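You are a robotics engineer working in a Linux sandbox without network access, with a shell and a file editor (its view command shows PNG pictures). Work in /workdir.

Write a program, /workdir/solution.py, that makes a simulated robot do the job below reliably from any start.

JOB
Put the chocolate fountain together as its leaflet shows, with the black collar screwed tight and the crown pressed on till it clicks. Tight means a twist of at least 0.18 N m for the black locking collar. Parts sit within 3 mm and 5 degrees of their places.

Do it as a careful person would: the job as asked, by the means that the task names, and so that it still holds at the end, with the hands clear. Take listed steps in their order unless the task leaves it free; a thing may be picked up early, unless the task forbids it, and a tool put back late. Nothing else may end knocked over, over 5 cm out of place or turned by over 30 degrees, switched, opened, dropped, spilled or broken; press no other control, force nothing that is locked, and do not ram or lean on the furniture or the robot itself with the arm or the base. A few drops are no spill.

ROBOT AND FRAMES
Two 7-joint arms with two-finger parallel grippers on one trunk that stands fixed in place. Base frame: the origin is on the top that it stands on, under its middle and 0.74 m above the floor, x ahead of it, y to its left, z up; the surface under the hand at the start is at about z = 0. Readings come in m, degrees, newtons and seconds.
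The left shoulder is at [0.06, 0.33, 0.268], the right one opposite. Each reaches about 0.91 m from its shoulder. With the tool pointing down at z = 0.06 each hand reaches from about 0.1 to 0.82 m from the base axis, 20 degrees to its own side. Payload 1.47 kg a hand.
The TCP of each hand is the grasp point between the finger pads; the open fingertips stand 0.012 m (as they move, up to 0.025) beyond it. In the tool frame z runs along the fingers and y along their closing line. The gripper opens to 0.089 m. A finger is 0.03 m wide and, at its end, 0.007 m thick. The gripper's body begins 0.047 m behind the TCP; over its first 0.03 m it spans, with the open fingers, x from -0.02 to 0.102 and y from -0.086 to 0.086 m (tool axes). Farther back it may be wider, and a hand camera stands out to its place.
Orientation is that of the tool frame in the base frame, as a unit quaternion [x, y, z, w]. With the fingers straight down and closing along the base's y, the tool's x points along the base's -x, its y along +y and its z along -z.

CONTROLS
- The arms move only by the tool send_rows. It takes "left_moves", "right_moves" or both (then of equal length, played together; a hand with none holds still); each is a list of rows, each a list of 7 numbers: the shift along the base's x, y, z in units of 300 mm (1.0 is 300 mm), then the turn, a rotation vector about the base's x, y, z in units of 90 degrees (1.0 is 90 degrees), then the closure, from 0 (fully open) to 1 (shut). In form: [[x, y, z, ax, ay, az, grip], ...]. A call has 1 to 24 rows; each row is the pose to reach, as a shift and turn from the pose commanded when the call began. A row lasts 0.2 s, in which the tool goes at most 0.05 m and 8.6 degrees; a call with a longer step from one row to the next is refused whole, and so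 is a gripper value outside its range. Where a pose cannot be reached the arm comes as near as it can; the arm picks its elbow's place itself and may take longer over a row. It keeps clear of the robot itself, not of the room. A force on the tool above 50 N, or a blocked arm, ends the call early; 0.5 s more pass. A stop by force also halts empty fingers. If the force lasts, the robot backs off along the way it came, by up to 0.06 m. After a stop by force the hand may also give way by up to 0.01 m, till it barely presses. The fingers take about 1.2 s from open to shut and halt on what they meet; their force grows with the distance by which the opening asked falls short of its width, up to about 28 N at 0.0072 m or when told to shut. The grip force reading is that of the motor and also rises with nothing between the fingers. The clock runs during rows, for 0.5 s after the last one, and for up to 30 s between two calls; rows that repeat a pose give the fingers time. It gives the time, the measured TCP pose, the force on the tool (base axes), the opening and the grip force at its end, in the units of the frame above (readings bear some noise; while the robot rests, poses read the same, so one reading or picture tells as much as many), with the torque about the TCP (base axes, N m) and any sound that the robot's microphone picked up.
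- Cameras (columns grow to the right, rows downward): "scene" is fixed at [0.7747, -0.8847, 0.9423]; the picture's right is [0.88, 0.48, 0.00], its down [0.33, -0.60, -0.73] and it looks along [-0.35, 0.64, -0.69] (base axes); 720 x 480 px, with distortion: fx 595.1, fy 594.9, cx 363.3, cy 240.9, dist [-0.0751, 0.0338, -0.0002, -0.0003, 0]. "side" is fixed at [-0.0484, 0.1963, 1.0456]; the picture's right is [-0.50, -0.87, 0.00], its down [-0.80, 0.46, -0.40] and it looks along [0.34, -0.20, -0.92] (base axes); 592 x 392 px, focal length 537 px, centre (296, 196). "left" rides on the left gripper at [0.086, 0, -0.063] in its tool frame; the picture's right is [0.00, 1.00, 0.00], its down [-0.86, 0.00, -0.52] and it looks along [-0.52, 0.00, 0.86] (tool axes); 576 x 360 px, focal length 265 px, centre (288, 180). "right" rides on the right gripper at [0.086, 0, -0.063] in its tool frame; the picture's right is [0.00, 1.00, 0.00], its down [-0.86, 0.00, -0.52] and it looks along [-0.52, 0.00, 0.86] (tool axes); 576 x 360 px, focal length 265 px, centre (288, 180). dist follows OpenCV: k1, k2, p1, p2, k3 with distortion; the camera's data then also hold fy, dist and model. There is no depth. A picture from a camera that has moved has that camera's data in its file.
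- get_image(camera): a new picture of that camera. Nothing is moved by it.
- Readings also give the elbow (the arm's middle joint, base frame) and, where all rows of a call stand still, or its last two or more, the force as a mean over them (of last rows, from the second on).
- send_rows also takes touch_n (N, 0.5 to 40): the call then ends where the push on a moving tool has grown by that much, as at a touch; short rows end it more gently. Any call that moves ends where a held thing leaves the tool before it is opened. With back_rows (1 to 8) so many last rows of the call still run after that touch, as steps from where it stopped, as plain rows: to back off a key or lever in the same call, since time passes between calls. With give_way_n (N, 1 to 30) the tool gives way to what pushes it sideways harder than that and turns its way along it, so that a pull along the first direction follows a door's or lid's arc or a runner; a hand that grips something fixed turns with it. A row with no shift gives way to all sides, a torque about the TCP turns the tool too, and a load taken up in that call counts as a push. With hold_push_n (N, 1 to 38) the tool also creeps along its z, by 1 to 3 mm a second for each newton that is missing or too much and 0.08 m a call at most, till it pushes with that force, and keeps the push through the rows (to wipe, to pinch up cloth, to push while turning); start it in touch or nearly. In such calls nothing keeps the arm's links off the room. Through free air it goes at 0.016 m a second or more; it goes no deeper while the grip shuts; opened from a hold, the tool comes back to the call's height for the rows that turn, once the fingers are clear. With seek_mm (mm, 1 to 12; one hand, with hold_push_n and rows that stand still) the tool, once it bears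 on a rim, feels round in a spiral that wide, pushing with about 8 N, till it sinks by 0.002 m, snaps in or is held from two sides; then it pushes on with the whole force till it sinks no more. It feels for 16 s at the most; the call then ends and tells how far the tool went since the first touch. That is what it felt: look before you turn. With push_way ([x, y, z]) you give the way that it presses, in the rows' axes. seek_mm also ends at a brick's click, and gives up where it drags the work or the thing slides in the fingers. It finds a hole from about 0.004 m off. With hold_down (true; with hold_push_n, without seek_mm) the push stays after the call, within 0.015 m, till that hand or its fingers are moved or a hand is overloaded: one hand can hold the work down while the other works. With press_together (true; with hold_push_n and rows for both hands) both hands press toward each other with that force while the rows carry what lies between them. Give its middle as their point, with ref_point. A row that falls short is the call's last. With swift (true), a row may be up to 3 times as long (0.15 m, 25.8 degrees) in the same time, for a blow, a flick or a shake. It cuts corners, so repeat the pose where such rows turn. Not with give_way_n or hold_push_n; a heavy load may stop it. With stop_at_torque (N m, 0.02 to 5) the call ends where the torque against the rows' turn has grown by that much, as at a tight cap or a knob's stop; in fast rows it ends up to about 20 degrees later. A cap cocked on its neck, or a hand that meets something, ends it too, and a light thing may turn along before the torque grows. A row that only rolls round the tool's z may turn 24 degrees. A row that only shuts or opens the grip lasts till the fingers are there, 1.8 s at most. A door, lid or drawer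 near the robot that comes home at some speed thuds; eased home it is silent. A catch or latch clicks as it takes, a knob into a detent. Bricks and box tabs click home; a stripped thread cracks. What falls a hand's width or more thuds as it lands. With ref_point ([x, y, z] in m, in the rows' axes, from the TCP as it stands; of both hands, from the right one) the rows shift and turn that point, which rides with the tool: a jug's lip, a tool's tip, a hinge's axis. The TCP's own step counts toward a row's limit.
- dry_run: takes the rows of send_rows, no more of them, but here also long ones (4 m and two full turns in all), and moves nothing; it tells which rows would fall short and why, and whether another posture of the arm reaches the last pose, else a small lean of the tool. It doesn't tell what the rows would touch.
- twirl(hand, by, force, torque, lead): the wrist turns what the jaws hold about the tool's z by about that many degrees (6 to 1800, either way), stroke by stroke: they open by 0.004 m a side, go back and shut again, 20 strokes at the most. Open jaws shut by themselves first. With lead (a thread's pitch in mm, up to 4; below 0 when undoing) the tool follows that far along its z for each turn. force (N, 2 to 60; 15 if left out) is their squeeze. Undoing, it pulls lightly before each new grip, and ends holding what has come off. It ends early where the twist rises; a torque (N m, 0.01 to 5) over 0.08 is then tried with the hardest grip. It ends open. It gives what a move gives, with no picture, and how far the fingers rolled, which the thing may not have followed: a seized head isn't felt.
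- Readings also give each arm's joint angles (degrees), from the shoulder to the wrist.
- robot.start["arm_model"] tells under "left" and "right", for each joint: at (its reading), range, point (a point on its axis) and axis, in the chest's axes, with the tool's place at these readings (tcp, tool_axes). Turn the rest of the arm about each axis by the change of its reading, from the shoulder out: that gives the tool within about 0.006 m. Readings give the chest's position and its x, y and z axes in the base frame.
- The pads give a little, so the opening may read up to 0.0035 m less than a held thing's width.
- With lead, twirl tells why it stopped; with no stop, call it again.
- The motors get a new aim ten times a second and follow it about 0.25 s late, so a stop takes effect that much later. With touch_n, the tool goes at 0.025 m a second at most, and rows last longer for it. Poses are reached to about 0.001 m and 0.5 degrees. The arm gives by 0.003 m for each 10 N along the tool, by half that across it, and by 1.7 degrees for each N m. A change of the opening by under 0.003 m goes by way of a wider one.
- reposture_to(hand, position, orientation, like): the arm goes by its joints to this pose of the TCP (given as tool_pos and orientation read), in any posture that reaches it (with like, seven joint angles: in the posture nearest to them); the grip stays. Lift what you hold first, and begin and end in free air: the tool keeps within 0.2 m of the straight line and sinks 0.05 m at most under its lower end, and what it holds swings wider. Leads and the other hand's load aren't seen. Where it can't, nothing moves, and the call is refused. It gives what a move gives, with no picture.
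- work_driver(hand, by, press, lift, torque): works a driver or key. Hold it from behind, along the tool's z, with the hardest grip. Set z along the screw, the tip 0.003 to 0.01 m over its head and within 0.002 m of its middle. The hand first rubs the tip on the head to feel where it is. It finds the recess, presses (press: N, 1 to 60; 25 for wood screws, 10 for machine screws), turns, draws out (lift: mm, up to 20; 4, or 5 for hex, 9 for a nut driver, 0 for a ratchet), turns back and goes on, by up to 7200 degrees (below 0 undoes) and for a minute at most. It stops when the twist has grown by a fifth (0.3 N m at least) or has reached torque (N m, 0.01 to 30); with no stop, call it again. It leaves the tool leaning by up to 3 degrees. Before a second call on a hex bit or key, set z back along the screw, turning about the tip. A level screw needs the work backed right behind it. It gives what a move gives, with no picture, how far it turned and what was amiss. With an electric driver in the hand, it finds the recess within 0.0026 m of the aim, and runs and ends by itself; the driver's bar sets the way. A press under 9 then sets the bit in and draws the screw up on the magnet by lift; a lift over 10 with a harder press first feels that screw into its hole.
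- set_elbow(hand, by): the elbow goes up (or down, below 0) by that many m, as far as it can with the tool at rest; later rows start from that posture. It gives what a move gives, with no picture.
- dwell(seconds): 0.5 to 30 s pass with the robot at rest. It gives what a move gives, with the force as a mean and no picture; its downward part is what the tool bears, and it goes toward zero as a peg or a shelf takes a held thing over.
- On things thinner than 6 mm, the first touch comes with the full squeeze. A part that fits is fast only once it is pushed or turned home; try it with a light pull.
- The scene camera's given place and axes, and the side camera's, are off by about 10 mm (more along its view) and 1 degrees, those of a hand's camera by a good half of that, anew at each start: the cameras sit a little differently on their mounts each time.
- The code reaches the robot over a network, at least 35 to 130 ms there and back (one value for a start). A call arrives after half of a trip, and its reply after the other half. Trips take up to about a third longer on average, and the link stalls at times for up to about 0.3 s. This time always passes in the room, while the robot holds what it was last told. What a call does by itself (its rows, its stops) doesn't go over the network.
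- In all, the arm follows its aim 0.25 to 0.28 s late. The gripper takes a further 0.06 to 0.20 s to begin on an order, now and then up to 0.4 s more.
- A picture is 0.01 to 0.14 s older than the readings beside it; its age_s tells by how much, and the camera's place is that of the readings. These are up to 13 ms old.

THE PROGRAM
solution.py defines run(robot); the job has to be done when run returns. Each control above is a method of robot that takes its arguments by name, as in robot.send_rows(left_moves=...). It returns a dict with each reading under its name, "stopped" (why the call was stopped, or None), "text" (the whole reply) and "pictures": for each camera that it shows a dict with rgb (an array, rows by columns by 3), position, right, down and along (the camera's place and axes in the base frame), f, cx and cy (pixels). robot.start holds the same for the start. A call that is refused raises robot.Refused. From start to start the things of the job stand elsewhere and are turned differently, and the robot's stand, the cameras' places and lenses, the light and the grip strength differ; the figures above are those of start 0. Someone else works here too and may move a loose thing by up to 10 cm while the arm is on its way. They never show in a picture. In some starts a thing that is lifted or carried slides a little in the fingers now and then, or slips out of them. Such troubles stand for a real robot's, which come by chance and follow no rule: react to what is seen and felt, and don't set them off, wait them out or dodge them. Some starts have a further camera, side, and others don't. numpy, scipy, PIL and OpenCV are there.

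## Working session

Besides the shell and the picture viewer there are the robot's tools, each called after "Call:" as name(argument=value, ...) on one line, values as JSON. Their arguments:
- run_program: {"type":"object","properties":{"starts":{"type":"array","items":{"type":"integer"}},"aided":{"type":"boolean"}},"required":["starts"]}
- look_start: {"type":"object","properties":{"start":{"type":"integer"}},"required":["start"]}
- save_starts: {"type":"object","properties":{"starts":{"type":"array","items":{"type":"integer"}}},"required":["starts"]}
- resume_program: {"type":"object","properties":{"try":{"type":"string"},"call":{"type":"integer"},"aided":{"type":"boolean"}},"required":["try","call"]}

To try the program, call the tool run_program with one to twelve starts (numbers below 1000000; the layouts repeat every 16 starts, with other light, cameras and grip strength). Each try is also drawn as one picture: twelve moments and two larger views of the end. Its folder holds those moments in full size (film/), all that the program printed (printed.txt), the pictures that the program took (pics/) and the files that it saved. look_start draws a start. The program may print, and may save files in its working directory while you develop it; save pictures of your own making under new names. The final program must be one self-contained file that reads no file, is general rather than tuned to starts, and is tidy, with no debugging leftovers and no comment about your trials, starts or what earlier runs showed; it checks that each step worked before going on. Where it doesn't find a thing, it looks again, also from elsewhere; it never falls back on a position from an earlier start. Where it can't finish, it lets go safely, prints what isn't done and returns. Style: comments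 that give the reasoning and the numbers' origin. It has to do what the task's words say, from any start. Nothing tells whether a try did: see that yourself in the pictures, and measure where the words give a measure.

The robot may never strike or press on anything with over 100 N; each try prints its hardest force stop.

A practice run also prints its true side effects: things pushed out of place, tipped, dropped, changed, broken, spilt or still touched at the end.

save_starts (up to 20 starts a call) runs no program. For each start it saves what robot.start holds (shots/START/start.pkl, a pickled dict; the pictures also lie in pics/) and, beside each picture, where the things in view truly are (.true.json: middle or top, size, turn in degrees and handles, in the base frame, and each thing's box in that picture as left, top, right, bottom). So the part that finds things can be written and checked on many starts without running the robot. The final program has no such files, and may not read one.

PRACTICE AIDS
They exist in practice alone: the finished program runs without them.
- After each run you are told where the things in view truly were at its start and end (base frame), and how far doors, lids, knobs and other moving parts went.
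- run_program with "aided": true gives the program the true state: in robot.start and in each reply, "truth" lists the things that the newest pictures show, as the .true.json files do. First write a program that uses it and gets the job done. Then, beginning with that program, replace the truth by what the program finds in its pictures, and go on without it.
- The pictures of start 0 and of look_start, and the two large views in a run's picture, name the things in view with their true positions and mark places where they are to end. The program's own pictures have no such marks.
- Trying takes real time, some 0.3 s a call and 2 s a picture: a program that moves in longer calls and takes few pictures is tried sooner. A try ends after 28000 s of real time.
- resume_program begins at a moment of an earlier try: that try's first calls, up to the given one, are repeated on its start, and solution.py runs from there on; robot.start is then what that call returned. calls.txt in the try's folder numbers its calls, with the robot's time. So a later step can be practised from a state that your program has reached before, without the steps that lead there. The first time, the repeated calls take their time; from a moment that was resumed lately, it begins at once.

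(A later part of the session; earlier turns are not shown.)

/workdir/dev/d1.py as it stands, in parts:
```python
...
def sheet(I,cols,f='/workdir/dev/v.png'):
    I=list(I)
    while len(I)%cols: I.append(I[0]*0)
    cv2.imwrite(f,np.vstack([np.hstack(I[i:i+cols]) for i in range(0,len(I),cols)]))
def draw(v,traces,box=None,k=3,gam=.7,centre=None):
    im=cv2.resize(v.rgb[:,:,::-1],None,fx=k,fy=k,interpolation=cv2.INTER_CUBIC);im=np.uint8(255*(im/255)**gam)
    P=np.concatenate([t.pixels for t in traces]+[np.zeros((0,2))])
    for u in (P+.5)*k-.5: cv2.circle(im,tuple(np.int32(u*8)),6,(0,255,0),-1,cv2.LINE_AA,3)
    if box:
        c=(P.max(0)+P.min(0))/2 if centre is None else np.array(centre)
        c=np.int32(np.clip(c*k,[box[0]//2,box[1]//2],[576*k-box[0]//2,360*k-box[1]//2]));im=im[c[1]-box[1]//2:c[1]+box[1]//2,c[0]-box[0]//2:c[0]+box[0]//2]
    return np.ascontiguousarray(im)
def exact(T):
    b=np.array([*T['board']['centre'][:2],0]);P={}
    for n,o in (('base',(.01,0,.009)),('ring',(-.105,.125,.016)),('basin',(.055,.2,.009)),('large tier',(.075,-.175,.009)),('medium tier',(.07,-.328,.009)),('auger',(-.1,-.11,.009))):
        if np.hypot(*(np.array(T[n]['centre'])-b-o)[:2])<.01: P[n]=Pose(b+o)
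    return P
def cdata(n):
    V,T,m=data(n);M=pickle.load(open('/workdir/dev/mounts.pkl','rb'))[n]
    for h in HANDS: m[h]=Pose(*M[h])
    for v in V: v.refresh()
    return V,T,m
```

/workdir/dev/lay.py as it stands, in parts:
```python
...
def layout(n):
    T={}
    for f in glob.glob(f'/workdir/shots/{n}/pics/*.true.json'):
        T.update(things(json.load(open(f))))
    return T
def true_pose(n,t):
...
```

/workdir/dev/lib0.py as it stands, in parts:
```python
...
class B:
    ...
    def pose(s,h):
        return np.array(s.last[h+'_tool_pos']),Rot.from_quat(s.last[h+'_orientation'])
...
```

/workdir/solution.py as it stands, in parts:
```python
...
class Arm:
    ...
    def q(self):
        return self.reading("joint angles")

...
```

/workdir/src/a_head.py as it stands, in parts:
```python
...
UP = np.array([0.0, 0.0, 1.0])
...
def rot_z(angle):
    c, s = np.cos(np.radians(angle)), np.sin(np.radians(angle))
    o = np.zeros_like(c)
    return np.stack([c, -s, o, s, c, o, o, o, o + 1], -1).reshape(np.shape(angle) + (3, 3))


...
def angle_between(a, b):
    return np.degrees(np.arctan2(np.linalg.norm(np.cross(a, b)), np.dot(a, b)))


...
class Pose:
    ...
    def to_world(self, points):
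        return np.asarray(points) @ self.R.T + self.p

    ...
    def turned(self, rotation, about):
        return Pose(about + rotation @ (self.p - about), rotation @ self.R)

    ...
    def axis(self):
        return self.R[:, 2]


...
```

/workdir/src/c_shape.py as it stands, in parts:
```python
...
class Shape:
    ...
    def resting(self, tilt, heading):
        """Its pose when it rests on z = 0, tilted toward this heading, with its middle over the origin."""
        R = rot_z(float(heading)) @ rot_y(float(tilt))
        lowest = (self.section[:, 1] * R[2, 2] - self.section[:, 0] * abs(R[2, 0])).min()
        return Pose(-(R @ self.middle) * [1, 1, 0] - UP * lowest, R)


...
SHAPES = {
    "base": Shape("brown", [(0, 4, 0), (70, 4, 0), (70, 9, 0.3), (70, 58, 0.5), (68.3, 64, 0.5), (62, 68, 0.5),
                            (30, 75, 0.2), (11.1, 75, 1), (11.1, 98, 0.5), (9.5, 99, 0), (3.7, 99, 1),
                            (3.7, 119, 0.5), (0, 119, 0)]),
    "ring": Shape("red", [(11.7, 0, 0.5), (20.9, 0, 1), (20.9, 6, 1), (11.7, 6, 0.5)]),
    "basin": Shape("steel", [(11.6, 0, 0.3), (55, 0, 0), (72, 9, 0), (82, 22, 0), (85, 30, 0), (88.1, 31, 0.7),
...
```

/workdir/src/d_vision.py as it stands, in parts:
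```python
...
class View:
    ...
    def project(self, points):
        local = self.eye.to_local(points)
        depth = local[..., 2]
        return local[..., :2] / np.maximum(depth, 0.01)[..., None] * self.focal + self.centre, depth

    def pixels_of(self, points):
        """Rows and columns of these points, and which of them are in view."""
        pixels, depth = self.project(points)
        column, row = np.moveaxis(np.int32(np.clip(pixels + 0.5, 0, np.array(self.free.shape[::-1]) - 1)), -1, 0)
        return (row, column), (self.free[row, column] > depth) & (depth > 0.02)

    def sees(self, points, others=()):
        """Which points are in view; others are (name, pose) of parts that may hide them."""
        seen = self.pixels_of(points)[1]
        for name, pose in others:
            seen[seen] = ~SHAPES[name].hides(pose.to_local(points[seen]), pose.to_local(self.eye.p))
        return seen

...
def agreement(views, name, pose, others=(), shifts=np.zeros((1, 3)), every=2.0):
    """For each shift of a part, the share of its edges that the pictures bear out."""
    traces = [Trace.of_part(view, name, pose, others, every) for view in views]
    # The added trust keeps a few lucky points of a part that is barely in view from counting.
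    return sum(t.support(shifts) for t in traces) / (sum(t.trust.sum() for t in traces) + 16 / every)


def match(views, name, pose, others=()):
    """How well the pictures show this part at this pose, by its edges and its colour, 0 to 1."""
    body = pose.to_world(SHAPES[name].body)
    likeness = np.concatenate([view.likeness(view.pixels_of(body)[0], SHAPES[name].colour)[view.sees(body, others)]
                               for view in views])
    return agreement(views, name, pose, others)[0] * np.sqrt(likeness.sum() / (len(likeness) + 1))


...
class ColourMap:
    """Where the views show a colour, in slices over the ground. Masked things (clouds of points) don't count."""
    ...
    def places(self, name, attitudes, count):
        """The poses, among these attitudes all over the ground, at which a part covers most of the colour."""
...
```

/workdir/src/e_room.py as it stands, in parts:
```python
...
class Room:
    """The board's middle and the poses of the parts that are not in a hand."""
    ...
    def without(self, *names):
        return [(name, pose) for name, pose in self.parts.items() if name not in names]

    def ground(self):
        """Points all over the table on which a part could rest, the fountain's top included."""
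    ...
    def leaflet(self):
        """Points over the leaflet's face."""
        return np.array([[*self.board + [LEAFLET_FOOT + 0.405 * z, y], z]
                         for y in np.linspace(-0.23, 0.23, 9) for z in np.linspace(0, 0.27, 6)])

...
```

```bash
cd /workdir && for f in dev/x0.py dev/x9.py dev/x8.py dev/x7.py dev/d1.py dev/d7.py dev/d3.py dev/mk.sh dev/par.sh dev/pr.sh dev/fake.py dev/util.py dev/sheet.py dev/lay.py; do echo "=== $f"; cat $f; done; ls runs
```

```text
=== dev/x0.py

# ---- exploration helpers
import pickle, time
np.set_printoptions(precision=2, suppress=True, linewidth=170)
NAMES={'black locking collar':'collar','brown crown cup':'crown','chocolate fountain base':'base','cream auger':'auger','large steel tier':'large tier','medium steel tier':'medium tier','small steel tier':'small tier','red sealing ring':'ring','steel chocolate basin':'basin','stepped steel tower':'tower','teal fountain board':'board','chocolate fountain leaflet':'leaflet'}
def things(t):
    t=t['things'] if isinstance(t,dict) else t
    return {NAMES.get(x['name'],x['name']):x for x in t}
PARK={'left':np.array([20,-5,5,70,0,100,-150.]),'right':np.array([0,-25,0,100,0,100,-150.])}
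class X:
    def __init__(s,robot,board=(.375,.002)):
        s.link=Link(robot);s.room=Room(board);s.arms={h:Arm(s.link,h,s.room) for h in HANDS}
        for h in HANDS:
            a=s.arms[h];a.other=s.arms[OTHER[h]]
            if a.gap<.085: a.grip=1. if a.reading('grasp_force')>15 else 1-a.gap/FULL_GAP
        s.mounts={'right':Pose(np.array([-0.15,-9.68,2.2])/1000,turn(np.array([3,-8.5,5.8])/1000)),'left':Pose(np.array([-5.67,2.77,-7.56])/1000,turn(np.array([-1.56,-2.98,1.55])/1000))}
        s.T={}
    def pic(s,a,name=None):
        r=s.link.call('get_image',camera=a.hand);p=r['pictures'][a.hand]
        v=View(p,a.hand,a.gap,[],s.mounts)
        a.biases.append(np.r_[v.tool.p-a.read_tool.p,Rotation.from_matrix(v.tool.R@a.read_tool.R.T).as_rotvec()])
        if r.get('truth'): s.T.update(things(r['truth']))
        if name:
            pickle.dump(dict(pic=p,truth=r.get('truth'),last={k:v for k,v in s.link.reply.items() if k!='pictures'}),open(name+'.pkl','wb'))
            cv2.imwrite(name+'.png',p['rgb'][:,:,::-1])
        return v
    def tr(s,*names):
        for n in names:
            t=s.T.get(n)
            if t: print('   truth',n,t['centre'],'yaw',t['yaw'],'tilt',t['tilt'],t['foot_top_z'])
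    def show(s,a,tag=''):
        r=s.link.reply
        print(tag,'t=%.1f'%r['clock'],a.hand,a.tool.p*1000,'z',a.tool.axis,'F',a.reading('wrist_force'),'T',a.reading('wrist_torque'),'gap',a.gap,'gf',a.reading('grasp_force'),'q',np.round(a.q),'stop',r['stopped'],{k:v for k,v in r.items() if not k.startswith(('left_','right_','chest')) and k not in('pictures','text','truth','clock','stopped','arm_model')},flush=True)
    def goto(s,a,cands,skip=(),gap=None):
        return a.enter(a.plans([(0,c) for c in cands],a.load_balls(gap),skip)).tools
    def look(s,a,target,d,el,azs,name=None):
        c=[];want=-(rot_z(float(azs[0]))@rot_y(float(el)))[:,0]
        for az in range(0,360,15):
          for lean in range(-70,71,10):
            R=tool_axes(az,lean);al=(R@CAMERA_MOUNT.R)[:,2]
            if angle_between(-al,want)<50: c.append((3*angle_between(-al,want),[Pose(np.array(target)-al*d-R@CAMERA_MOUNT.p,R)]))
        try: a.enter(a.plans(c))
        except Trouble as e: print('no look',name);return
        return s.pic(a,name)
def tooldown(p,heading,lean=0): return Pose(p,tool_axes(heading,lean))
def setup0(x):
    x.room.parts.update({'base':Pose((.385,.002,.009)),'ring':Pose((.27,.127,.016)),'basin':Pose((.43,.202,.009)),'large tier':Pose((.45,-.173,.009)),'medium tier':Pose((.445,-.326,.009)),'auger':Pose((.275,-.108,.009)),'small tier':Pose((.3,-.313,.009)),'crown':Pose((.231,.368,.009)),'collar':Pose((.195,.092,.005))})
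    ax=unit([-1,0,-.07]);x.room.parts['tower']=Pose(np.array([.075,-.118,.021])-ax*.075,swing(UP,ax))
_call=Link.call
LOG=[]
def _logged(self,control,**k):
    before=self.reply
    r=_call(self,control,**k)
    if control=='reposture_to':
        h=k['hand'];q=np.array(r[h+'_joint angles']);q0=np.array(before[h+'_joint angles'])
        if np.abs(q-k['like']).max()>4 or r['stopped'] or r['clock']-before['clock']>6:
            print('  REP',h,'dt %.1f'%(r['clock']-before['clock']),np.round(q0),'->',np.round(k['like']),'got',np.round(q),r['stopped'],flush=True)
    return r
Link.call=_logged
def rim_grip(lean,depth,flip):
    c,s=np.cos(np.radians(lean)),np.sin(np.radians(lean))
    z=np.array([-s,0,-c]);n=np.array([c,0,-s]);y=n*flip
    outer,inner=np.array([.088,0,.030]),np.array([.08175,0,.033])
    p=outer+n*((inner-outer)@n)/2+z*(depth-fingertip(.007))
    return Pose(p,np.stack([np.cross(y,z),y,z],1))
def around(part,grip,step=15): return [part*Pose(R=rot_z(az))*grip for az in range(0,360,step)]
AX=np.array([.385,.002,0])
FREE=np.diag([.004,.004,.004,.15,.15,.15])
def showp(tag,n,p): print('   fit',tag,n,p.to_world(UP*SHAPES[n].height/2)*1000,'axis',np.round(p.axis,3),'tilt %.1f'%angle_between(p.axis,UP))
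def top_grip(r,z,lean=0):
    R=tool_axes(0,lean);corner=np.array([-.015*(lean<0),0,fingertip(2*r)])
    return Pose(UP*z-R@corner,R)
def pick(x,a,n,grips,open_gap,fit=True,back=.06,lift=.06):
    P=x.room.parts
    ch=x.goto(a,[[g,g.moved(-g.axis*back)] for G in grips for g in around(P[n],G)],skip=[n],gap=open_gap)
    a.set_gap(open_gap);x.pic(a,n+'_hover');a.move(ch[0],touch_n=5);x.show(a,n+' at');x.pic(a,n+'_at')
    a.set_gap(0);x.show(a,'closed');x.pic(a,n+'_closed');x.tr(n)
    a.held,a.in_hand=n,a.tool.inverse()*P.pop(n)
    a.shift(UP*lift,step=.015);x.show(a,'lifted');v=x.pic(a,n+'_lift');x.tr(n)
    p=v.tool*a.in_hand;showp('prior',n,p)
    if fit:
        p=adjust([v],{n:p},np.diag([.002,.002,.002,.05,.05,.05]),reaches=(6,4,3,2,2))[n];showp('inhand',n,p);a.in_hand=v.tool.inverse()*p
def carry(x,a,z,clear):
    n=a.held;seat=Pose(AX+UP*z);G=a.in_hand.inverse()
    ch=x.goto(a,[[g,g.moved(UP*(clear-z+.025))] for g in around(seat,G)],skip=list(x.stack))
    a.move(ch[0].moved(UP*(clear-z)));x.pic(a,n+'_over');x.tr(n);return ch[0]
def release(x,a,z,gap,back=.07):
    n=a.held;a.set_gap(gap);a.held=None;x.room.parts[n]=Pose(AX+UP*z);x.stack.append(n);a.shift(-a.tool.axis*back);x.pic(a,n+'_done');x.tr(n,'base')
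def locate(x,a,n,azs,d=.15,el=55):
    P=x.room.parts;V=[]
    for i,az in enumerate(azs):
        v=x.look(a,P[n].to_world(UP*SHAPES[n].height/2),d,el,[az,az+15,az-15,az+30,az-30],'%s_look%d'%(n,i))
        if v: V.append(v)
    sh=grid(.008,.001);P[n]=P[n].moved(sh[agreement([Trace.of_part(v,n,P[n]) for v in V],sh).argmax()])
    P[n]=adjust(V,{n:P[n]},FREE,reaches=(5,4,3,2,2))[n];showp('',n,P[n]);x.tr(n)
def txt(x): print('   |',x.link.reply['text'].split('chest axes')[1].split('\n',1)[-1].replace('\n',' | '))
def side_grip(r,h,lean,flip,past=.013):
    # lean from the part's axis; the pad's leading corner lies `past` beyond the axis
    R=tool_axes(0,-lean) if flip>0 else tool_axes(180,lean)
    side=R.T@np.array([-1.,0,0]);ax=R.T@UP
    corners=np.array([[-.015,0,fingertip(2*r)],[.015,0,fingertip(2*r)]]);c=corners[np.argmax(corners@side)]-side*past
    s=np.linspace(-.04,.04,81)[:,None];L=c+s*ax;ok=(np.abs(L[:,0])<=.015)&(L[:,2]<=fingertip(2*r)+1e-9)&(L[:,2]>fingertip(2*r)-.035)
    c=L[ok].mean(0)
    return Pose(UP*h-R@c,R)
def scene(x,n): cv2.imwrite(n+'.png',x.link.robot.get_image(camera='scene')['pictures']['scene']['rgb'][:,:,::-1])
def down(x,a,g,n,over=.004,f=4):
    a.move(g.moved(-UP*over),step=.005,touch_n=f);x.show(a,'down');print('   left',(a.tool.p-g.p)*1000);x.pic(a,n+'_down');x.tr(n,'base')
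=== dev/x9.py
def viewpoints(room, target, distance, elevation, unlike, seed):
    chance = np.random.default_rng(seed)
    heading, side, lean, across, upward = chance.uniform((0, -25, -70, -0.3, -0.3), (360, 25, 60, 0.3, 0.05), (900, 5)).T
    axes = rot_z(heading + 90) @ rot_y(side) @ rot_z(-90.0) @ rot_y(180 - lean)
    sights = (axes @ CAMERA_MOUNT.R @ unit(np.c_[across, upward, np.ones(900)])[..., None])[..., 0]
    costs = 4 * np.abs(np.degrees(np.arcsin(-sights[:, 2])) - elevation) + 60 * np.hypot(across, upward)
    for eye in unlike:
        costs += 4 * np.maximum(55 - np.degrees(np.arccos(sights @ unit(target - eye))), 0)
    line = target - sights[:, None] * np.linspace(0.04, distance, 12)[:, None]
    costs += 200 * (np.min([capsule_distance(line, STAND + FEET)], 0).min(1) < 0.015)
    places = target - sights * distance - axes @ CAMERA_MOUNT.p
    return [(costs[i], [Pose(places[i], axes[i])]) for i in np.argsort(costs)[:350]]
def run(robot):
    x=X(robot,(.325,-.048));x.room.unknown=.17;D=[];T={}
    def pic(a,tag):
        r=x.link.call('get_image',camera=a.hand);p=r['pictures'][a.hand];T.update(things(r['truth']))
        v=View(p,a.hand,a.gap,[],x.mounts)
        a.biases.append(np.r_[v.tool.p-a.read_tool.p,Rotation.from_matrix(v.tool.R@a.read_tool.R.T).as_rotvec()])
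        p=dict(p);p['rgb']=cv2.imencode('.png',p['rgb'])[1]
        D.append(dict(tag=tag,pic=p,hand=a.hand,gap=a.gap,truth=dict(T),balls=np.vstack([a.link_balls(),a.other.all_balls()]),read=(a.read_tool.p,a.read_tool.R),q=a.q))
        print(tag,a.hand,'t %.0f'%x.link.reply['clock'],v.eye.p,v.eye.axis,np.round(a.q),flush=True)
        return v
    def look(a,tag,target,d,el,unlike=()):
        try: a.enter(a.plans(viewpoints(x.room,np.array(target),d,el,unlike,len(D))))
        except Trouble as e: print(tag,e);return
        return pic(a,tag)
    for h in ('left','right'):
        a=x.arms[h];a.other.park();m=MIRROR[h];x.room.unknown=.17
        for t in ((.42,-.28,0),(.12,-.2,0),(.33,.03,0)): look(a,'survey',t*m,.42,80)
        b=T['board']['centre'];x.room.board=np.array(b[:2])
        U=[]
        for i in range(3):
            v=look(a,'base',(b[0]+.01,b[1],.09),.26,50,U)
            if v: U.append(v.eye.p)
    pickle.dump(D,open('views.pkl','wb'))
=== dev/x8.py
AX=np.array([.3843,.0027,0])
def run(robot):
    x=X(robot);setup0(x);R,L=x.arms['right'],x.arms['left'];P=x.room.parts
    for n,z in (('ring',.084),('basin',.09),('collar',.093),('auger',.109),('tower',.093),('large tier',.1225)): P[n]=Pose(AX+UP*z)
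    x.stack=['base','ring','basin','collar','auger','tower','large tier']
    a=R;x.pic(R);x.pic(L)
    for n,z,r,h,lean in (('medium tier',.161,.0227,.030,-20),('small tier',.198,.0202,.028,0)):
        locate(x,a,n,(0,),d=.17,el=55)
        P[n]=Pose([*P[n].p[:2],.009])
        pick(x,a,n,[top_grip(r,h-.011,lean)],2*r+.016,lift=.03)
        g=carry(x,a,z,.235);down(x,a,g,n,over=.012);release(x,a,z,2*r+.016,.07)
    R.park();a=L;n='crown'
    locate(x,a,n,(0,90),d=.17,el=55);P[n]=Pose([*P[n].p[:2],.009])
    pick(x,a,n,[top_grip(.0269,.006,0)],.072,lift=.03)
    g=carry(x,a,.231,.25)
    x.look(R,AX+UP*.24,.13,10,[90],'crown_side')
    down(x,a,g,n,over=.012,f=3);x.pic(R,'crown_side1')
    for i in range(10):
        a.rows([(-UP*.0015,np.zeros(3))]*3);x.show(a,'press');txt(x);x.pic(R,'crown_p%d'%i);x.tr('crown','tower')
        if a.reading('wrist_force')[2]>30: break
    a.set_gap(.072);x.pic(R,'crown_open');x.tr('crown','tower')
    a.shift(UP*.08)
    for i,(d,el,az) in enumerate(((.15,20,60),(.2,30,120),(.22,10,30),(.15,70,90))): x.look(R,AX+UP*.19,d,el,[az],'final%d'%i) if i<3 else 0
=== dev/x7.py
AX=np.array([.3843,.0027,0])
def run(robot):
    x=X(robot);setup0(x);R,L=x.arms['right'],x.arms['left'];P=x.room.parts
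    P['ring']=Pose(AX+UP*.084);P['basin']=Pose(AX+UP*.09);P['collar']=Pose(AX+UP*.093);P['auger']=Pose(AX+UP*.109);x.stack=['base','ring','basin','collar','auger']
    a=L;x.pic(R);x.pic(L);R.park()
    ax=unit([-1,0,-.07]);P['tower']=Pose(np.array([.075,-.118,.021])-ax*.075,rot_y(-94.))
    locate(x,a,'tower',(-150,-100,-50),d=.2,el=55)
    P['tower']=Pose(P['tower'].p,swing(rot_y(-94.)[:,2],P['tower'].axis)@rot_y(-94.))
    pick(x,a,'tower',[side_grip(.0182,.101,l,1) for l in (75,90,)],.054)
    g=carry(x,a,.093,.245);scene(x,'tower_scene')
    x.look(R,AX+UP*.26,.2,10,[90],'tower_side');x.tr('tower','auger')
    down(x,a,g,'tower');x.pic(R,'tower_side2');release(x,a,.093,.06);x.tr('auger');x.pic(R,'tower_side3')
    a.park();a=R
    x.look(R,AX+UP*.19,.13,15,[90],'tower_side4')
    for n,z,r,h in (('large tier',.12,.0253,.031),('medium tier',.159,.0227,.030),('small tier',.196,.0202,.028)):
        locate(x,a,n,(0,90),d=.17,el=55)
        P[n]=Pose([*P[n].p[:2],.009])
        pick(x,a,n,[top_grip(r,h-.0115,-50)],2*r+.016)
        g=carry(x,a,z,.235);down(x,a,g,n,over=.012);release(x,a,z,2*r+.016,.05)
=== dev/d1.py
import sys;sys.path.insert(0,'/workdir/dev');from util import *
exec(src(*os.environ.get('SRC','abcde')));exec(open('/workdir/dev/x0.py').read().split('PARK=')[0]);exec(open('/workdir/dev/lay.py').read())
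import time
def data(n,run='015'):
    D=pickle.load(open(glob.glob(f'/workdir/runs/{run}_start{n}/views.pkl')[0],'rb'));mounts={h:Pose() for h in HANDS};V=[]
    for d in D:
        p=dict(d['pic']);p['rgb']=cv2.imdecode(p['rgb'],1);v=View(p,d['hand'],d['gap'],np.vstack([d['balls'],FIXED_BALLS]),mounts);v.tag=d['tag'];v.truth=d['truth'];v.read=Pose(*d['read']);V.append(v)
    return V,D[-1]['truth'],mounts
def sheet(I,cols,f='/workdir/dev/v.png'):
    I=list(I)
    while len(I)%cols: I.append(I[0]*0)
    cv2.imwrite(f,np.vstack([np.hstack(I[i:i+cols]) for i in range(0,len(I),cols)]))
def draw(v,traces,box=None,k=3,gam=.7,centre=None):
    im=cv2.resize(v.rgb[:,:,::-1],None,fx=k,fy=k,interpolation=cv2.INTER_CUBIC);im=np.uint8(255*(im/255)**gam)
    P=np.concatenate([t.pixels for t in traces]+[np.zeros((0,2))])
    for u in (P+.5)*k-.5: cv2.circle(im,tuple(np.int32(u*8)),6,(0,255,0),-1,cv2.LINE_AA,3)
    if box:
        c=(P.max(0)+P.min(0))/2 if centre is None else np.array(centre)
        c=np.int32(np.clip(c*k,[box[0]//2,box[1]//2],[576*k-box[0]//2,360*k-box[1]//2]));im=im[c[1]-box[1]//2:c[1]+box[1]//2,c[0]-box[0]//2:c[0]+box[0]//2]
    return np.ascontiguousarray(im)
def exact(T):
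    b=np.array([*T['board']['centre'][:2],0]);P={}
    for n,o in (('base',(.01,0,.009)),('ring',(-.105,.125,.016)),('basin',(.055,.2,.009)),('large tier',(.075,-.175,.009)),('medium tier',(.07,-.328,.009)),('auger',(-.1,-.11,.009))):
        if np.hypot(*(np.array(T[n]['centre'])-b-o)[:2])<.01: P[n]=Pose(b+o)
    return P
def cdata(n):
    V,T,m=data(n);M=pickle.load(open('/workdir/dev/mounts.pkl','rb'))[n]
    for h in HANDS: m[h]=Pose(*M[h])
    for v in V: v.refresh()
    return V,T,m
=== dev/d7.py
exec(open('/workdir/dev/d1.py').read())
M=pickle.load(open('/workdir/dev/mounts.pkl','rb'))
for n in map(int,sys.argv[1:]):
    V,T,m=data(n);t=time.time();S=[v for v in V if v.tag=='survey']
    for h in HANDS: find_fingers([v for v in S if v.hand==h])
    b=find_board(S);room=Room(b);out=['b %s'%((b-T['board']['centre'][:2])*1000)]
    ground=ColourMap.area(b+[-.43,-.44],b+[.25,.44]);ground[...,2]=room.floor(ground)
    P={'base':next(ColourMap(S,'brown',ground).places('base',[Pose()],1))};out.append(str((P['base'].p-exact(T)['base'].p)[:2]*1000))
    for h in HANDS:
        vs=[v for v in V if v.hand==h]
        P['base']=fit(vs,'base',[P['base']],grid(.016,.002),LEVEL_SHIFT)
        P=adjust(vs,P,LEVEL_SHIFT,calibrate=True,reaches=(8,6,4,3,2,2));d=Pose(*M[n][h]).inverse()*m[h]
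        out.append('%s %s'%(Rotation.from_matrix(d.R).as_rotvec()*1000,(P['base'].p-exact(T)['base'].p)[:2]*1000))
    out=[str(n)];room.parts=P
    for name in ('basin','large tier','medium tier','small tier','tower','auger','ring','crown','collar'):
        sh=SHAPES[name];t1=time.time();sc,p=search(V,name,[Pose()],room)
        if name=='tower':
            sc2,p2=search(V,name,[sh.resting(94,a) for a in range(0,360,15)],room);out.append('(%.2f)'%min(sc,sc2))
            if sc2>sc: sc,p=sc2,p2
        if p is None: out.append(name+' NONE');continue
        P[name]=p;e=(p.to_world(sh.middle)-T[name]['centre'])*1000
        out.append('%s %.2f %.1f/%.0f'%(name[:3],sc,np.linalg.norm(e),angle_between(p.axis,UP)-T[name]['tilt']))
    print('   ',' | '.join(out),'%.0f s'%(time.time()-t))
=== dev/d3.py
exec(open('/workdir/dev/d1.py').read())
DD={n:cdata(n) for n in range(12)}
DD[0][2]['right']=Pose(np.array([-0.15,-9.68,2.2])/1000,turn(np.array([3,-8.5,5.8])/1000))
for v in DD[0][0]: v.refresh()
def fingers(reach):
    global FINGER_EDGES
    E=np.array(FINGER_EDGES,float);out=[]
    M=[];
    for V,T,m in DD.values():
        for v in V:
            t=Trace.of_fingers(v);miss,st=t.misses(reach);r=t.rates()@v.tool.R
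            side=np.repeat([1,-1],len(miss)//2);d=np.where(np.tile(np.repeat(np.arange(len(E)),10),2)==2,r[:,2],r[:,1]*side)
            M.append(np.where(st>.6,miss/d*1000,np.nan).reshape(2,len(E),10))
    M=np.array(M);med=np.nanmedian(M,(0,1));print('finger sd',np.nanmedian(np.abs(M-med),(0,1,3)))
    for i in range(len(E)):
        c=np.polyfit(np.linspace(0,1,10),med[i],1);E[i,0,2 if i==2 else 1]+=c[1];E[i,1,2 if i==2 else 1]+=c.sum()
    FINGER_EDGES=E
def cal(reaches):
    S=[]
    for n,(V,T,m) in DD.items():
        P=exact(T);P.pop('auger')
        for h in HANDS:
            vs=[v for v in V if v.hand==h]
            Q=adjust(vs,P,np.diag([.0001]*6)[:,:2],calibrate=True,reaches=reaches);S.append(np.r_[m[h].p*1000,Rotation.from_matrix(m[h].R).as_rotvec()*1000])
    print('mount mean',np.mean(S,0),'sd',np.std(S,0))
def shapes(names,reach=2,items=None):
    for name in names:
        sh=SHAPES[name];acc={}
        for v,p,others in items(name):
            t=Trace.of_part(v,name,p,others)
            if not len(t.points): continue
            miss,st=t.misses(reach);L=p.to_local(t.points);r=t.rates()@p.R;rad=unit(L*[1,1,0]+1e-12)
            rim=np.hypot(np.hypot(L[:,0],L[:,1])-sh.section[t.index,0],L[:,2]-sh.section[t.index,1])<1e-6
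            J=np.c_[(r*rad).sum(1),r[:,2]]/1000
            for i,k in set(zip(t.index,rim)):
                s=(t.index==i)&(rim==k);acc.setdefault((i,k),[]).append(np.c_[J[s] if k else np.c_[J[s]@sh.normals[i],0*miss[s]],miss[s],st[s]])
        print(name)
        for (i,k),a in sorted(acc.items()):
            a=np.vstack(a);x=np.zeros(2)
            for _ in range(6):
                e=a[:,2]-a[:,:2]@x;w=a[:,3]**2/(1+(e/.5)**2);x=np.linalg.solve(a[:,:2].T@(a[:,:2]*w[:,None])+np.eye(2),a[:,:2].T@(w*a[:,2]))
            print('  ',sh.section[i]*1000,'rim ' if k else 'line',sh.trust[i],'n',len(a),'d',x,'strength %.2f mad %.2f'%(a[:,3].mean(),np.median(np.abs(e))))
def items(name):
    for V,T,m in DD.values():
        P=exact(T)
        if name in P:
            for v in V: yield v,P[name],[it for it in P.items() if it[0]!=name]
if __name__=='__main__':
    fingers(6);cal((6,4,3,2));fingers(3);cal((2,2));fingers(2);print(np.round(FINGER_EDGES,1).tolist())
    pickle.dump({n:{h:(m[h].p,m[h].R) for h in HANDS} for n,(V,T,m) in DD.items()},open('/workdir/dev/mounts.pkl','wb'))
    shapes(['base','basin','ring','large tier','medium tier','auger'],items=items)
=== dev/mk.sh
#!/bin/bash
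# mk.sh letters files...
cd /workdir; L=$1; shift
(for ((i=0;i<${#L};i++)); do cat src/${L:$i:1}_*.py; done; cat "$@" </dev/null) > solution.py
python3 -c "import solution"
=== dev/par.sh
#!/bin/bash
# par.sh script list1 list2
export OMP_NUM_THREADS=1 OPENBLAS_NUM_THREADS=1
cd /workdir; python3 $1 $2 > /tmp/a.txt 2>&1 & python3 $1 $3 > /tmp/b.txt 2>&1; wait; cat /tmp/a.txt /tmp/b.txt
=== dev/pr.sh
#!/bin/bash
sed 's/{"right joints.*//; s/{"left joints.*//; s/; the commanded pose.*//' /workdir/runs/$1*/printed.txt | grep -v "REP.*None" | cut -c1-${2:-240}
=== dev/fake.py
# kinematic stand-in for the robot, to catch plain bugs before a real try
import sys,pickle,numpy as np,time
sys.path.insert(0,'/workdir')
import solution as S
from scipy.spatial.transform import Rotation as Ro
class Fake:
    class Refused(Exception): pass
    def __init__(s,n):
        s.start=pickle.load(open('/workdir/shots/%d/start.pkl'%n,'rb'));s.r=dict(s.start);s.r['stopped']=None;s.r["text"]="";s.n=0;import json,glob;s.truth=sum([json.load(open(f))["things"] for f in glob.glob("/workdir/shots/%d/pics/*.true.json"%n)],[])
    def setq(s,h,q):
        p,R=S.forward(h,q);s.r=dict(s.r);s.r[h+'_joint angles']=list(q);s.r[h+'_tool_pos']=list(p);s.r[h+'_orientation']=list(Ro.from_matrix(R).as_quat());s.n+=1;return s.r
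    def reposture_to(s,hand,position,orientation,like): return s.setq(hand,np.array(like))
    def send_rows(s,**k):
        for h in S.HANDS:
            if h+'_moves' in k:
                row=np.array(k[h+'_moves'][-1]);q=np.array(s.r[h+'_joint angles']);p,R=S.forward(h,q)
                w=S.follow(h,q,S.Pose(p+row[:3]*.3,S.turn(row[3:6]*np.pi/2)@R));assert w is not None
                s.setq(h,w[-1]);s.r[h+'_finger_gap']=max((1-row[6])*.089,0.03)
        return s.r
    def get_image(s,camera):
        p=dict(s.start['pictures'][camera])
        if camera in S.HANDS:
            c=S.Pose(*S.forward(camera,np.array(s.r[camera+'_joint angles'])))*S.CAMERA_MOUNT
            p.update(position=c.p,right=c.R[:,0],down=c.R[:,1],along=c.R[:,2])
        return {"pictures":{camera:p},"truth":s.truth}
    def twirl(s,**k): return s.r
    def dwell(s,**k): return s.r
if __name__=='__main__':
    import os;os.makedirs('/tmp/fk',exist_ok=True);os.chdir('/tmp/fk')
    t=time.time();f=Fake(int(sys.argv[1]) if len(sys.argv)>1 else 0);S.run(f);print('calls',f.n,'time',time.time()-t)
=== dev/util.py
import os,glob,pickle
def src(*names): return ''.join(open(f).read() for n in names for f in sorted(glob.glob('/workdir/src/%s_*.py'%n)))
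=== dev/sheet.py
import cv2,numpy as np,sys,glob,os
# sheet.py cols scale files...
cols=int(sys.argv[1]);k=float(sys.argv[2]);I=[]
for f in sys.argv[3:]:
    im=cv2.imread(f)
    if im is None: continue
    if im.shape[:2]==(360,576): im=im[::-1,::-1]
    im=cv2.resize(im,(int(576*k),int(360*k)),interpolation=cv2.INTER_CUBIC if k>=1 else cv2.INTER_AREA)
    cv2.putText(im,os.path.basename(f)[:-4],(5,18),0,.55,(0,255,255),1);I.append(im)
while len(I)%cols: I.append(I[0]*0)
cv2.imwrite('dev/v.png',np.vstack([np.hstack(I[i:i+cols]) for i in range(0,len(I),cols)]))
=== dev/lay.py
import json
def layout(n):
    T={}
    for f in glob.glob(f'/workdir/shots/{n}/pics/*.true.json'):
        T.update(things(json.load(open(f))))
    return T
def true_pose(n,t):
    c=np.array(t['centre']);h=SHAPES[n].height
    if n=='base': c=c+[.005,0,0];c[2]=.009;return Pose(c)
    if n=='tower' and t['tilt']>45:
        y=t['yaw']-90 if t['yaw']>0 else t['yaw']+90
        R=rot_z(float(y))@rot_y(-float(t['tilt']))
    else: R=rot_y(-float(t['tilt']))
    return Pose(c-R[:,2]*h/2,R)
002_start0
003_start0
004_start0
005_start0
006_start0
007_start0
008_start0
009_start0
010_start0
011_start0
012_start0
013_start0
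014_start0
015_start0
015_start1
015_start10
015_start11
015_start2
015_start3
015_start4
015_start5
015_start6
015_start7
015_start8
015_start9
```

View /workdir/start0/pics/000_scene.png

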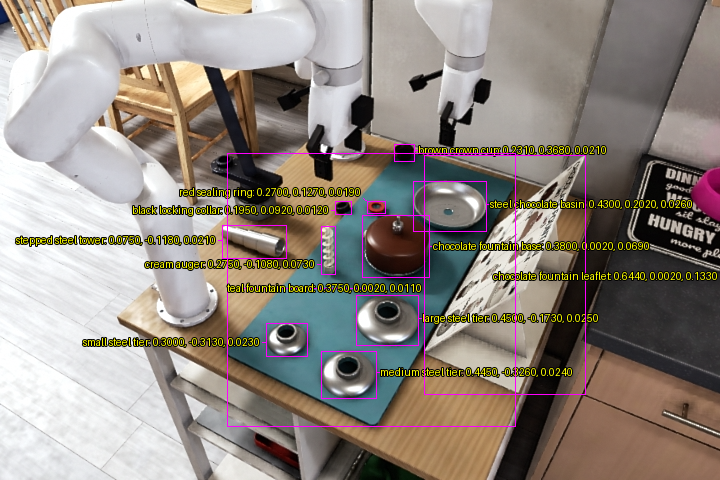

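```bash
cd /workdir && cat > dev/d8.py <<'E'
exec(open('/workdir/dev/d1.py').read())
for n in range(16):
    T=layout(n);b=T['board']['centre']
    print(n,'b',b[:2],' | '.join('%s %s t%d y%d'%(k[:5],[int(round(c*1000)) for c in T[k]['centre']],T[k]['tilt'],T[k]['yaw']) for k in ('collar','crown','small tier','tower','medium tier') if k in T))
E
python3 dev/d8.py; cat runs/015_start0/calls.txt | head -20; ls runs/015_start0 runs/013_start0 | head -120 | tr '\n' ' '
```

```text
0 b [0.375, 0.002] colla [195, 92, 12] t17 y161 | crown [231, 368, 21] t0 y-109 | small [300, -313, 23] t0 y-90 | tower [75, -118, 21] t94 y91 | mediu [445, -326, 24] t0 y-90
1 b [0.325, 0.052] colla [41, 209, 8] t0 y65 | crown [187, 67, 21] t0 y78 | small [150, -178, 21] t11 y94 | tower [26, -71, 21] t94 y-94 | mediu [395, -276, 24] t0 y-90
2 b [0.325, 0.002] colla [163, 369, 17] t0 y-173 | crown [45, 174, 12] t0 y41 | small [182, -356, 23] t0 y70 | tower [123, 12, 75] t0 y82 | mediu [154, -197, 23] t9 y173
3 b [0.375, 0.002] colla [125, 75, 8] t0 y-129 | crown [203, 355, 19] t22 y119 | small [195, -189, 21] t10 y-90 | tower [212, -14, 84] t0 y3 | mediu [445, -326, 24] t0 y-90
4 b [0.375, 0.002] colla [168, -25, 8] t0 y27 | crown [126, 157, 12] t0 y73 | small [227, -359, 23] t0 y-12 | tower [74, -204, 21] t94 y97 | mediu [445, -326, 24] t0 y-90
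5 b [0.375, 0.002] colla [156, 125, 8] t0 y-138 | crown [217, 326, 21] t0 y29 | small [217, -331, 23] t0 y-30 | tower [90, -206, 22] t94 y-90 | mediu [445, -326, 24] t0 y-90
6 b [0.375, 0.052] colla [169, 104, 8] t0 y-47 | crown [229, 401, 21] t0 y-145 | small [197, -180, 21] t11 y-164 | tower [106, -118, 22] t94 y-105 | mediu [445, -276, 24] t0 y-90
7 b [0.375, 0.002] colla [179, 179, 8] t0 y-8 | crown [224, 333, 21] t0 y-114 | small [200, -281, 21] t11 y-26 | tower [64, -172, 21] t94 y97 | mediu [445, -326, 24] t0 y-90
8 b [0.375, 0.052] colla [200, 393, 13] t21 y-168 | crown [200, 293, 18] t20 y-90 | small [218, -307, 23] t0 y55 | tower [71, -163, 22] t94 y-94 | mediu [445, -276, 24] t0 y-90
9 b [0.375, 0.002] colla [184, 144, 8] t0 y-130 | crown [213, 299, 21] t0 y124 | small [189, -71, 20] t9 y-69 | tower [109, -118, 22] t94 y-102 | mediu [445, -326, 24] t0 y-90
10 b [0.375, 0.002] colla [143, 46, 8] t0 y5 | crown [234, 352, 21] t0 y-148 | small [215, -360, 23] t3 y-134 | tower [233, -217, 84] t0 y-115 | mediu [445, -326, 24] t0 y-90
11 b [0.375, -0.048] colla [123, 106, 8] t0 y-63 | crown [196, 253, 17] t16 y3 | small [181, -57, 19] t8 y171 | tower [252, -380, 84] t0 y-126 | mediu [445, -376, 24] t0 y-90
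12 b [0.375, 0.002] colla [166, -17, 8] t0 y-95 | crown [219, 238, 21] t0 y-22 | small [197, -281, 21] t10 y66 | tower [78, -73, 21] t94 y83 | mediu [445, -326, 24] t0 y-90
13 b [0.375, 0.002] colla [245, 230, 17] t0 y-49 | crown [239, 369, 21] t0 y2 | small [234, -319, 23] t0 y167 | tower [66, -183, 22] t94 y96 | mediu [445, -326, 24] t0 y-90
14 b [0.325, 0.052] colla [109, 66, 8] t0 y-151 | crown [151, 254, 19] t21 y83 | small [185, -287, 23] t0 y-62 | tower [33, -141, 21] t94 y94 | mediu [395, -276, 24] t0 y-90
15 b [0.375, -0.048] colla [155, -133, 8] t0 y-34 | crown [172, 56, 12] t0 y-83 | small [238, -375, 23] t0 y-175 | tower [221, -245, 84] t0 y-20 | mediu [445, -376, 24] t0 y-90
1 1.8 s reposture_to
2 3.4 s reposture_to
3 5.8 s reposture_to
4 5.9 s get_image
5 7.8 s reposture_to
6 9.4 s reposture_to
7 10.8 s reposture_to
8 12.2 s reposture_to
9 13.6 s reposture_to
10 13.7 s get_image
11 15.7 s reposture_to
12 15.7 s get_image
13 17.8 s reposture_to
14 17.8 s get_image
15 20.1 s reposture_to
16 21.6 s reposture_to
17 23.2 s reposture_to
18 23.3 s get_image
19 25.6 s reposture_to
20 27.1 s reposture_to
runs/013_start0: calls.txt film film.png large tier_at.pkl large tier_at.png large tier_closed.pkl large tier_closed.png large tier_done.pkl large tier_done.png large tier_down.pkl large tier_down.png large tier_hover.pkl large tier_hover.png large tier_lift.pkl large tier_lift.png large tier_look0.pkl large tier_look0.png large tier_look1.pkl large tier_look1.png large tier_over.pkl large tier_over.png medium tier_at.pkl medium tier_at.png medium tier_closed.pkl medium tier_closed.png medium tier_hover.pkl medium tier_hover.png medium tier_lift.pkl medium tier_lift.png medium tier_look0.pkl medium tier_look0.png medium tier_look1.pkl medium tier_look1.png pics printed.txt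 solution.py tower_at.pkl tower_at.png tower_closed.pkl tower_closed.png tower_done.pkl tower_done.png tower_down.pkl tower_down.png tower_hover.pkl tower_hover.png tower_lift.pkl tower_lift.png tower_look0.pkl tower_look0.png tower_look1.pkl tower_look1.png tower_look2.pkl tower_look2.png tower_over.pkl tower_over.png tower_scene.png tower_side.pkl tower_side.png tower_side2.pkl tower_side2.png tower_side3.pkl tower_side3.png tower_side4.pkl tower_side4.png  runs/015_start0: calls.txt film film.png pics printed.txt solution.py views.pkl 
```

```bash
cd /workdir && cat > dev/d9.py <<'E'
exec(open('/workdir/dev/d1.py').read())
I=[]
for n in range(12):
    V,T,m=cdata(n);p=true_pose('tower',T['tower']);body=p.to_world(SHAPES['tower'].body)
    near=sorted(V,key=lambda v:-v.sees(body).sum()/np.linalg.norm(v.eye.p-body.mean(0)))[:3]
    for v in near:
        c=v.project(body.mean(0))[0];im=draw(v,[],box=(260,200),k=2,centre=c,gam=.9);cv2.putText(im,str(n),(4,14),0,.5,(0,255,255),1);I.append(im)
sheet(I,6)
E
python3 dev/d9.py
```

```text
(no output)
```

View /workdir/dev/v.png

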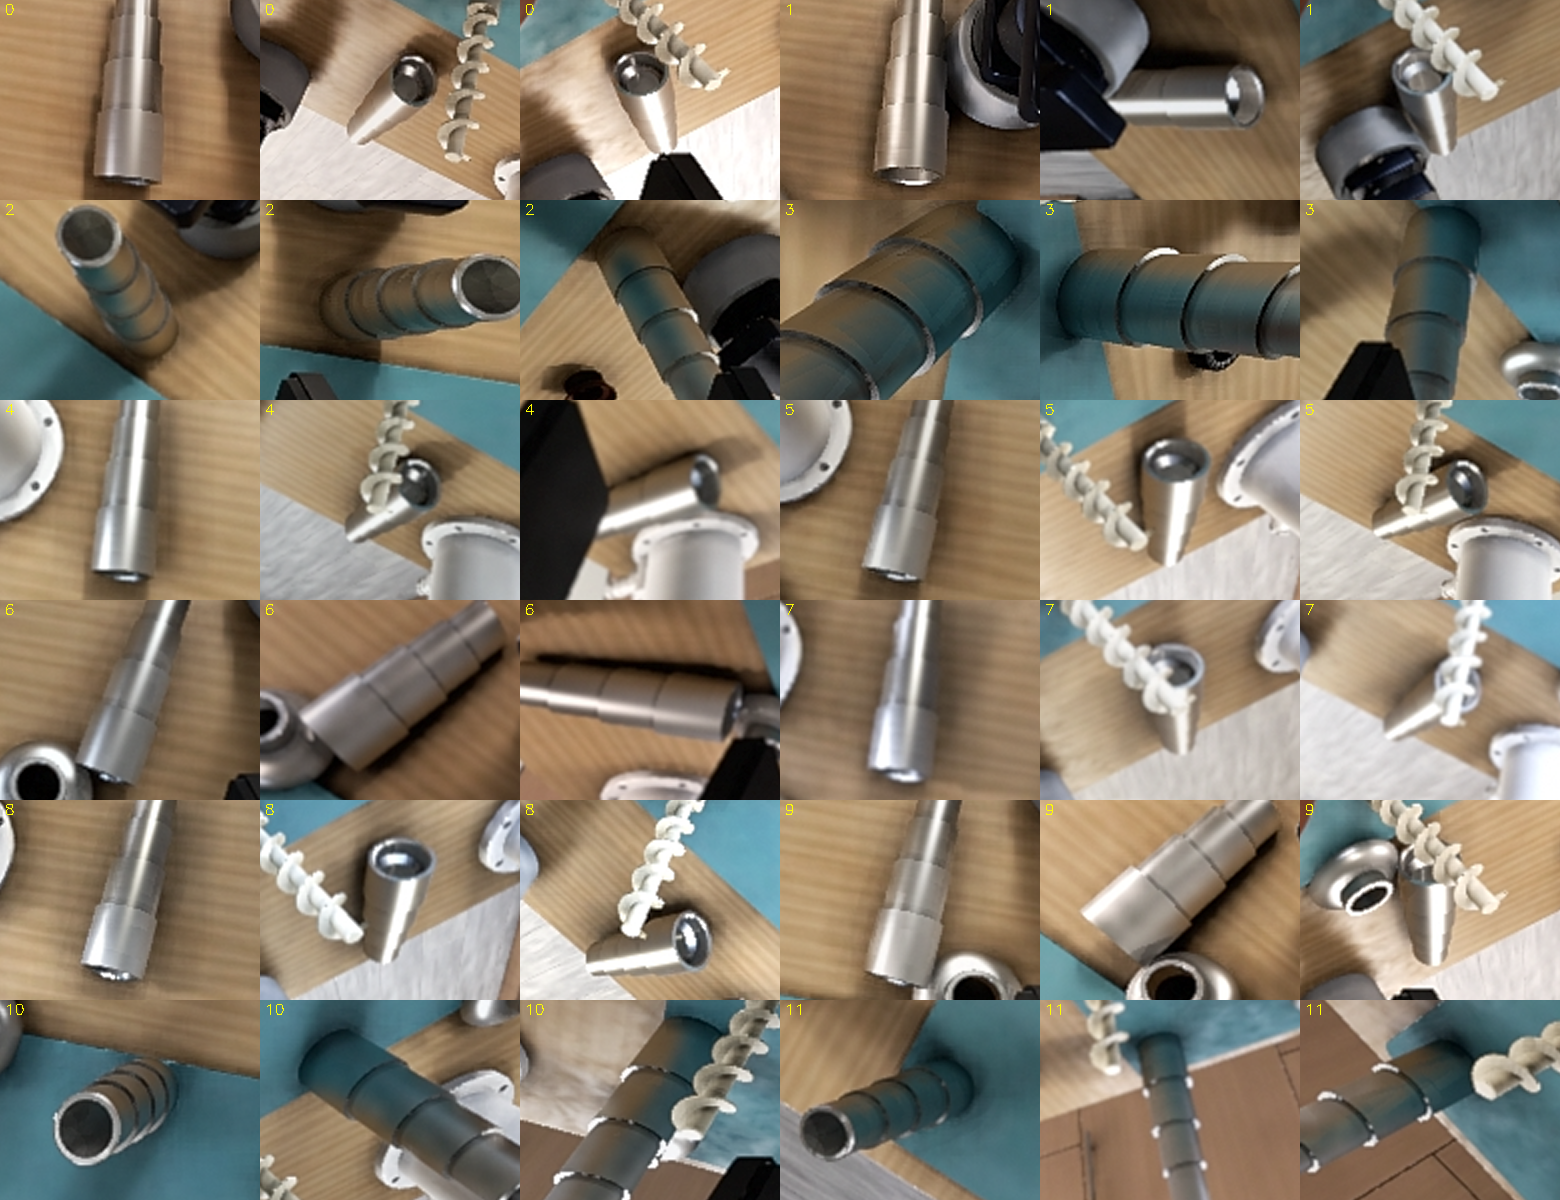

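```bash
cd /workdir && cat > dev/d10.py <<'E'
exec(open('/workdir/dev/d1.py').read())
sh=SHAPES['tower'];I=[]
for n in map(int,sys.argv[1:]):
    V,T,m=cdata(n);p=true_pose('tower',T['tower']);room=Room(T['board']['centre'][:2]);room.parts=exact(T)
    for k in ('small tier','medium tier'):
        if k not in room.parts: room.parts[k]=true_pose(k,T[k])
    others=room.without('tower');body=p.to_world(sh.body);mid=p.to_world(sh.middle)
    near=sorted(V,key=lambda v:-v.sees(body,others).sum()/np.linalg.norm(v.eye.p-mid))[:3]
    gs=[p.turned(rot_z(float(a)),mid) for a in (range(-30,31,3) if T['tower']['tilt']>45 else [0])]
    t=time.time();q=fit(near,'tower',gs,np.zeros((1,3)),ANY_WAY,others)
    tint=np.concatenate([v.tints[v.pixels_of(q.to_world(sh.body))[0]][v.sees(q.to_world(sh.body),others)] for v in near])
    print(n,'err',(q.to_world(sh.middle)-mid)*1000,'tilt %.1f'%angle_between(q.axis,UP),'head %.1f'%np.degrees(np.arctan2(-q.axis[1],-q.axis[0])),T['tower']['yaw'],'agree %.2f match %.2f'%(agreement(near,'tower',q,others)[0],match(near,'tower',q,others)),'tint',np.median(tint,0),tint.std(0))
    if T['tower']['tilt']>45:
        masked=[pose.to_world(SHAPES[o].cover[:,:3]) for o,pose in others if o!='base']
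        S=list(ColourMap(V,'steel',room.ground(),masked+[room.leaflet()]).places('tower',[sh.resting(94,a) for a in range(0,360,15)],12))
        print('    seeds',[(int(1000*np.linalg.norm(s.to_world(sh.middle)-mid)),int(angle_between(s.axis,q.axis))) for s in S],'%.1f'%(time.time()-t))
E
dev/par.sh dev/d10.py "0 1 2 3 4 5" "6 7 8 9 10 11"
```

```text
0 err [ 0.19  0.14 -0.82] tilt 93.7 head 3.2 91.0 agree 0.67 match 0.48 tint [ 0.12 -0.1   4.83] [0.07 0.09 0.38]
    seeds [(227, 86), (179, 92), (411, 41), (202, 101), (173, 33), (448, 107), (249, 71), (404, 86), (471, 78), (154, 78), (387, 71), (166, 18)] 2.1
1 err [-0.48  0.15 -0.67] tilt 93.6 head 1.4 -94.0 agree 0.63 match 0.53 tint [ 0.06 -0.07  4.74] [0.06 0.07 0.51]
    seeds [(220, 1), (239, 161), (264, 103), (218, 46), (226, 13), (261, 147), (219, 164), (15, 1), (242, 172), (244, 133), (286, 118), (55, 91)] 1.5
2 err [ 0.26 -0.13 -0.56] tilt 0.2 head -144.7 82.0 agree 0.68 match 0.31 tint [ 0.09 -0.19  4.18] [0.18 0.12 0.28]
3 err [ 0.52 -0.01 -0.41] tilt 0.2 head -8.3 3.0 agree 0.72 match 0.33 tint [-0.19 -0.01  4.16] [0.27 0.14 0.28]
4 err [-0.26 -0.09  0.42] tilt 93.2 head 4.6 97.0 agree 0.61 match 0.52 tint [ 0.02 -0.05  4.88] [0.07 0.1  0.45]
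    seeds [(521, 109), (493, 10), (118, 100), (75, 64), (485, 70), (550, 94), (67, 94), (77, 19), (51, 64), (93, 94), (503, 153), (40, 94)] 1.5
5 err [-0.91 -0.21 -1.31] tilt 93.9 head -2.9 -90.0 agree 0.63 match 0.53 tint [ 0.05 -0.07  4.8 ] [0.07 0.09 0.37]
    seeds [(527, 101), (118, 107), (495, 77), (81, 71), (495, 17), (555, 86), (141, 77), (59, 86), (507, 146), (86, 12), (58, 56), (41, 116)] 1.4
6 err [-0.16 -0.62 -1.42] tilt 93.5 head -12.2 -105.0 agree 0.62 match 0.51 tint [ 0.07 -0.04  4.65] [0.1  0.12 0.39]
    seeds [(441, 92), (417, 57), (5, 2), (207, 116), (174, 17), (405, 101), (179, 62), (465, 77), (394, 57), (135, 101), (173, 12), (155, 47)] 2.5
7 err [ 0.02 -0.18  0.3 ] tilt 93.5 head 0.9 97.0 agree 0.56 match 0.50 tint [ 0.02 -0.02  5.1 ] [0.05 0.07 0.37]
    seeds [(19, 1), (494, 105), (122, 30), (9, 1), (465, 44), (144, 148), (180, 73), (168, 133), (519, 90), (111, 15), (463, 88), (131, 120)] 1.6
8 err [ 0.   -0.2  -0.32] tilt 94.1 head -6.0 -94.0 agree 0.64 match 0.56 tint [ 0.02 -0.05  4.89] [0.06 0.08 0.39]
    seeds [(18, 5), (450, 80), (7, 9), (483, 98), (45, 167), (103, 83), (507, 83), (28, 5), (68, 20), (100, 95), (446, 20), (135, 38)] 1.7
9 err [ 0.62  0.48 -0.2 ] tilt 94.0 head -6.0 -102.0 agree 0.64 match 0.54 tint [ 0.05 -0.07  4.97] [0.06 0.08 0.34]
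    seeds [(201, 110), (439, 98), (408, 35), (403, 95), (171, 8), (169, 68), (467, 83), (229, 95), (20, 5), (383, 80), (423, 143), (151, 53)] 1.6
10 err [ 0.23 -0.62 -0.69] tilt 0.5 head 18.7 -115.0 agree 0.70 match 0.46 tint [-0.05 -0.03  4.27] [0.21 0.11 0.29]
11 err [-0.    0.27 -0.51] tilt 0.1 head 19.6 -126.0 agree 0.64 match 0.40 tint [-0.11 -0.02  4.26] [0.22 0.09 0.33]
```

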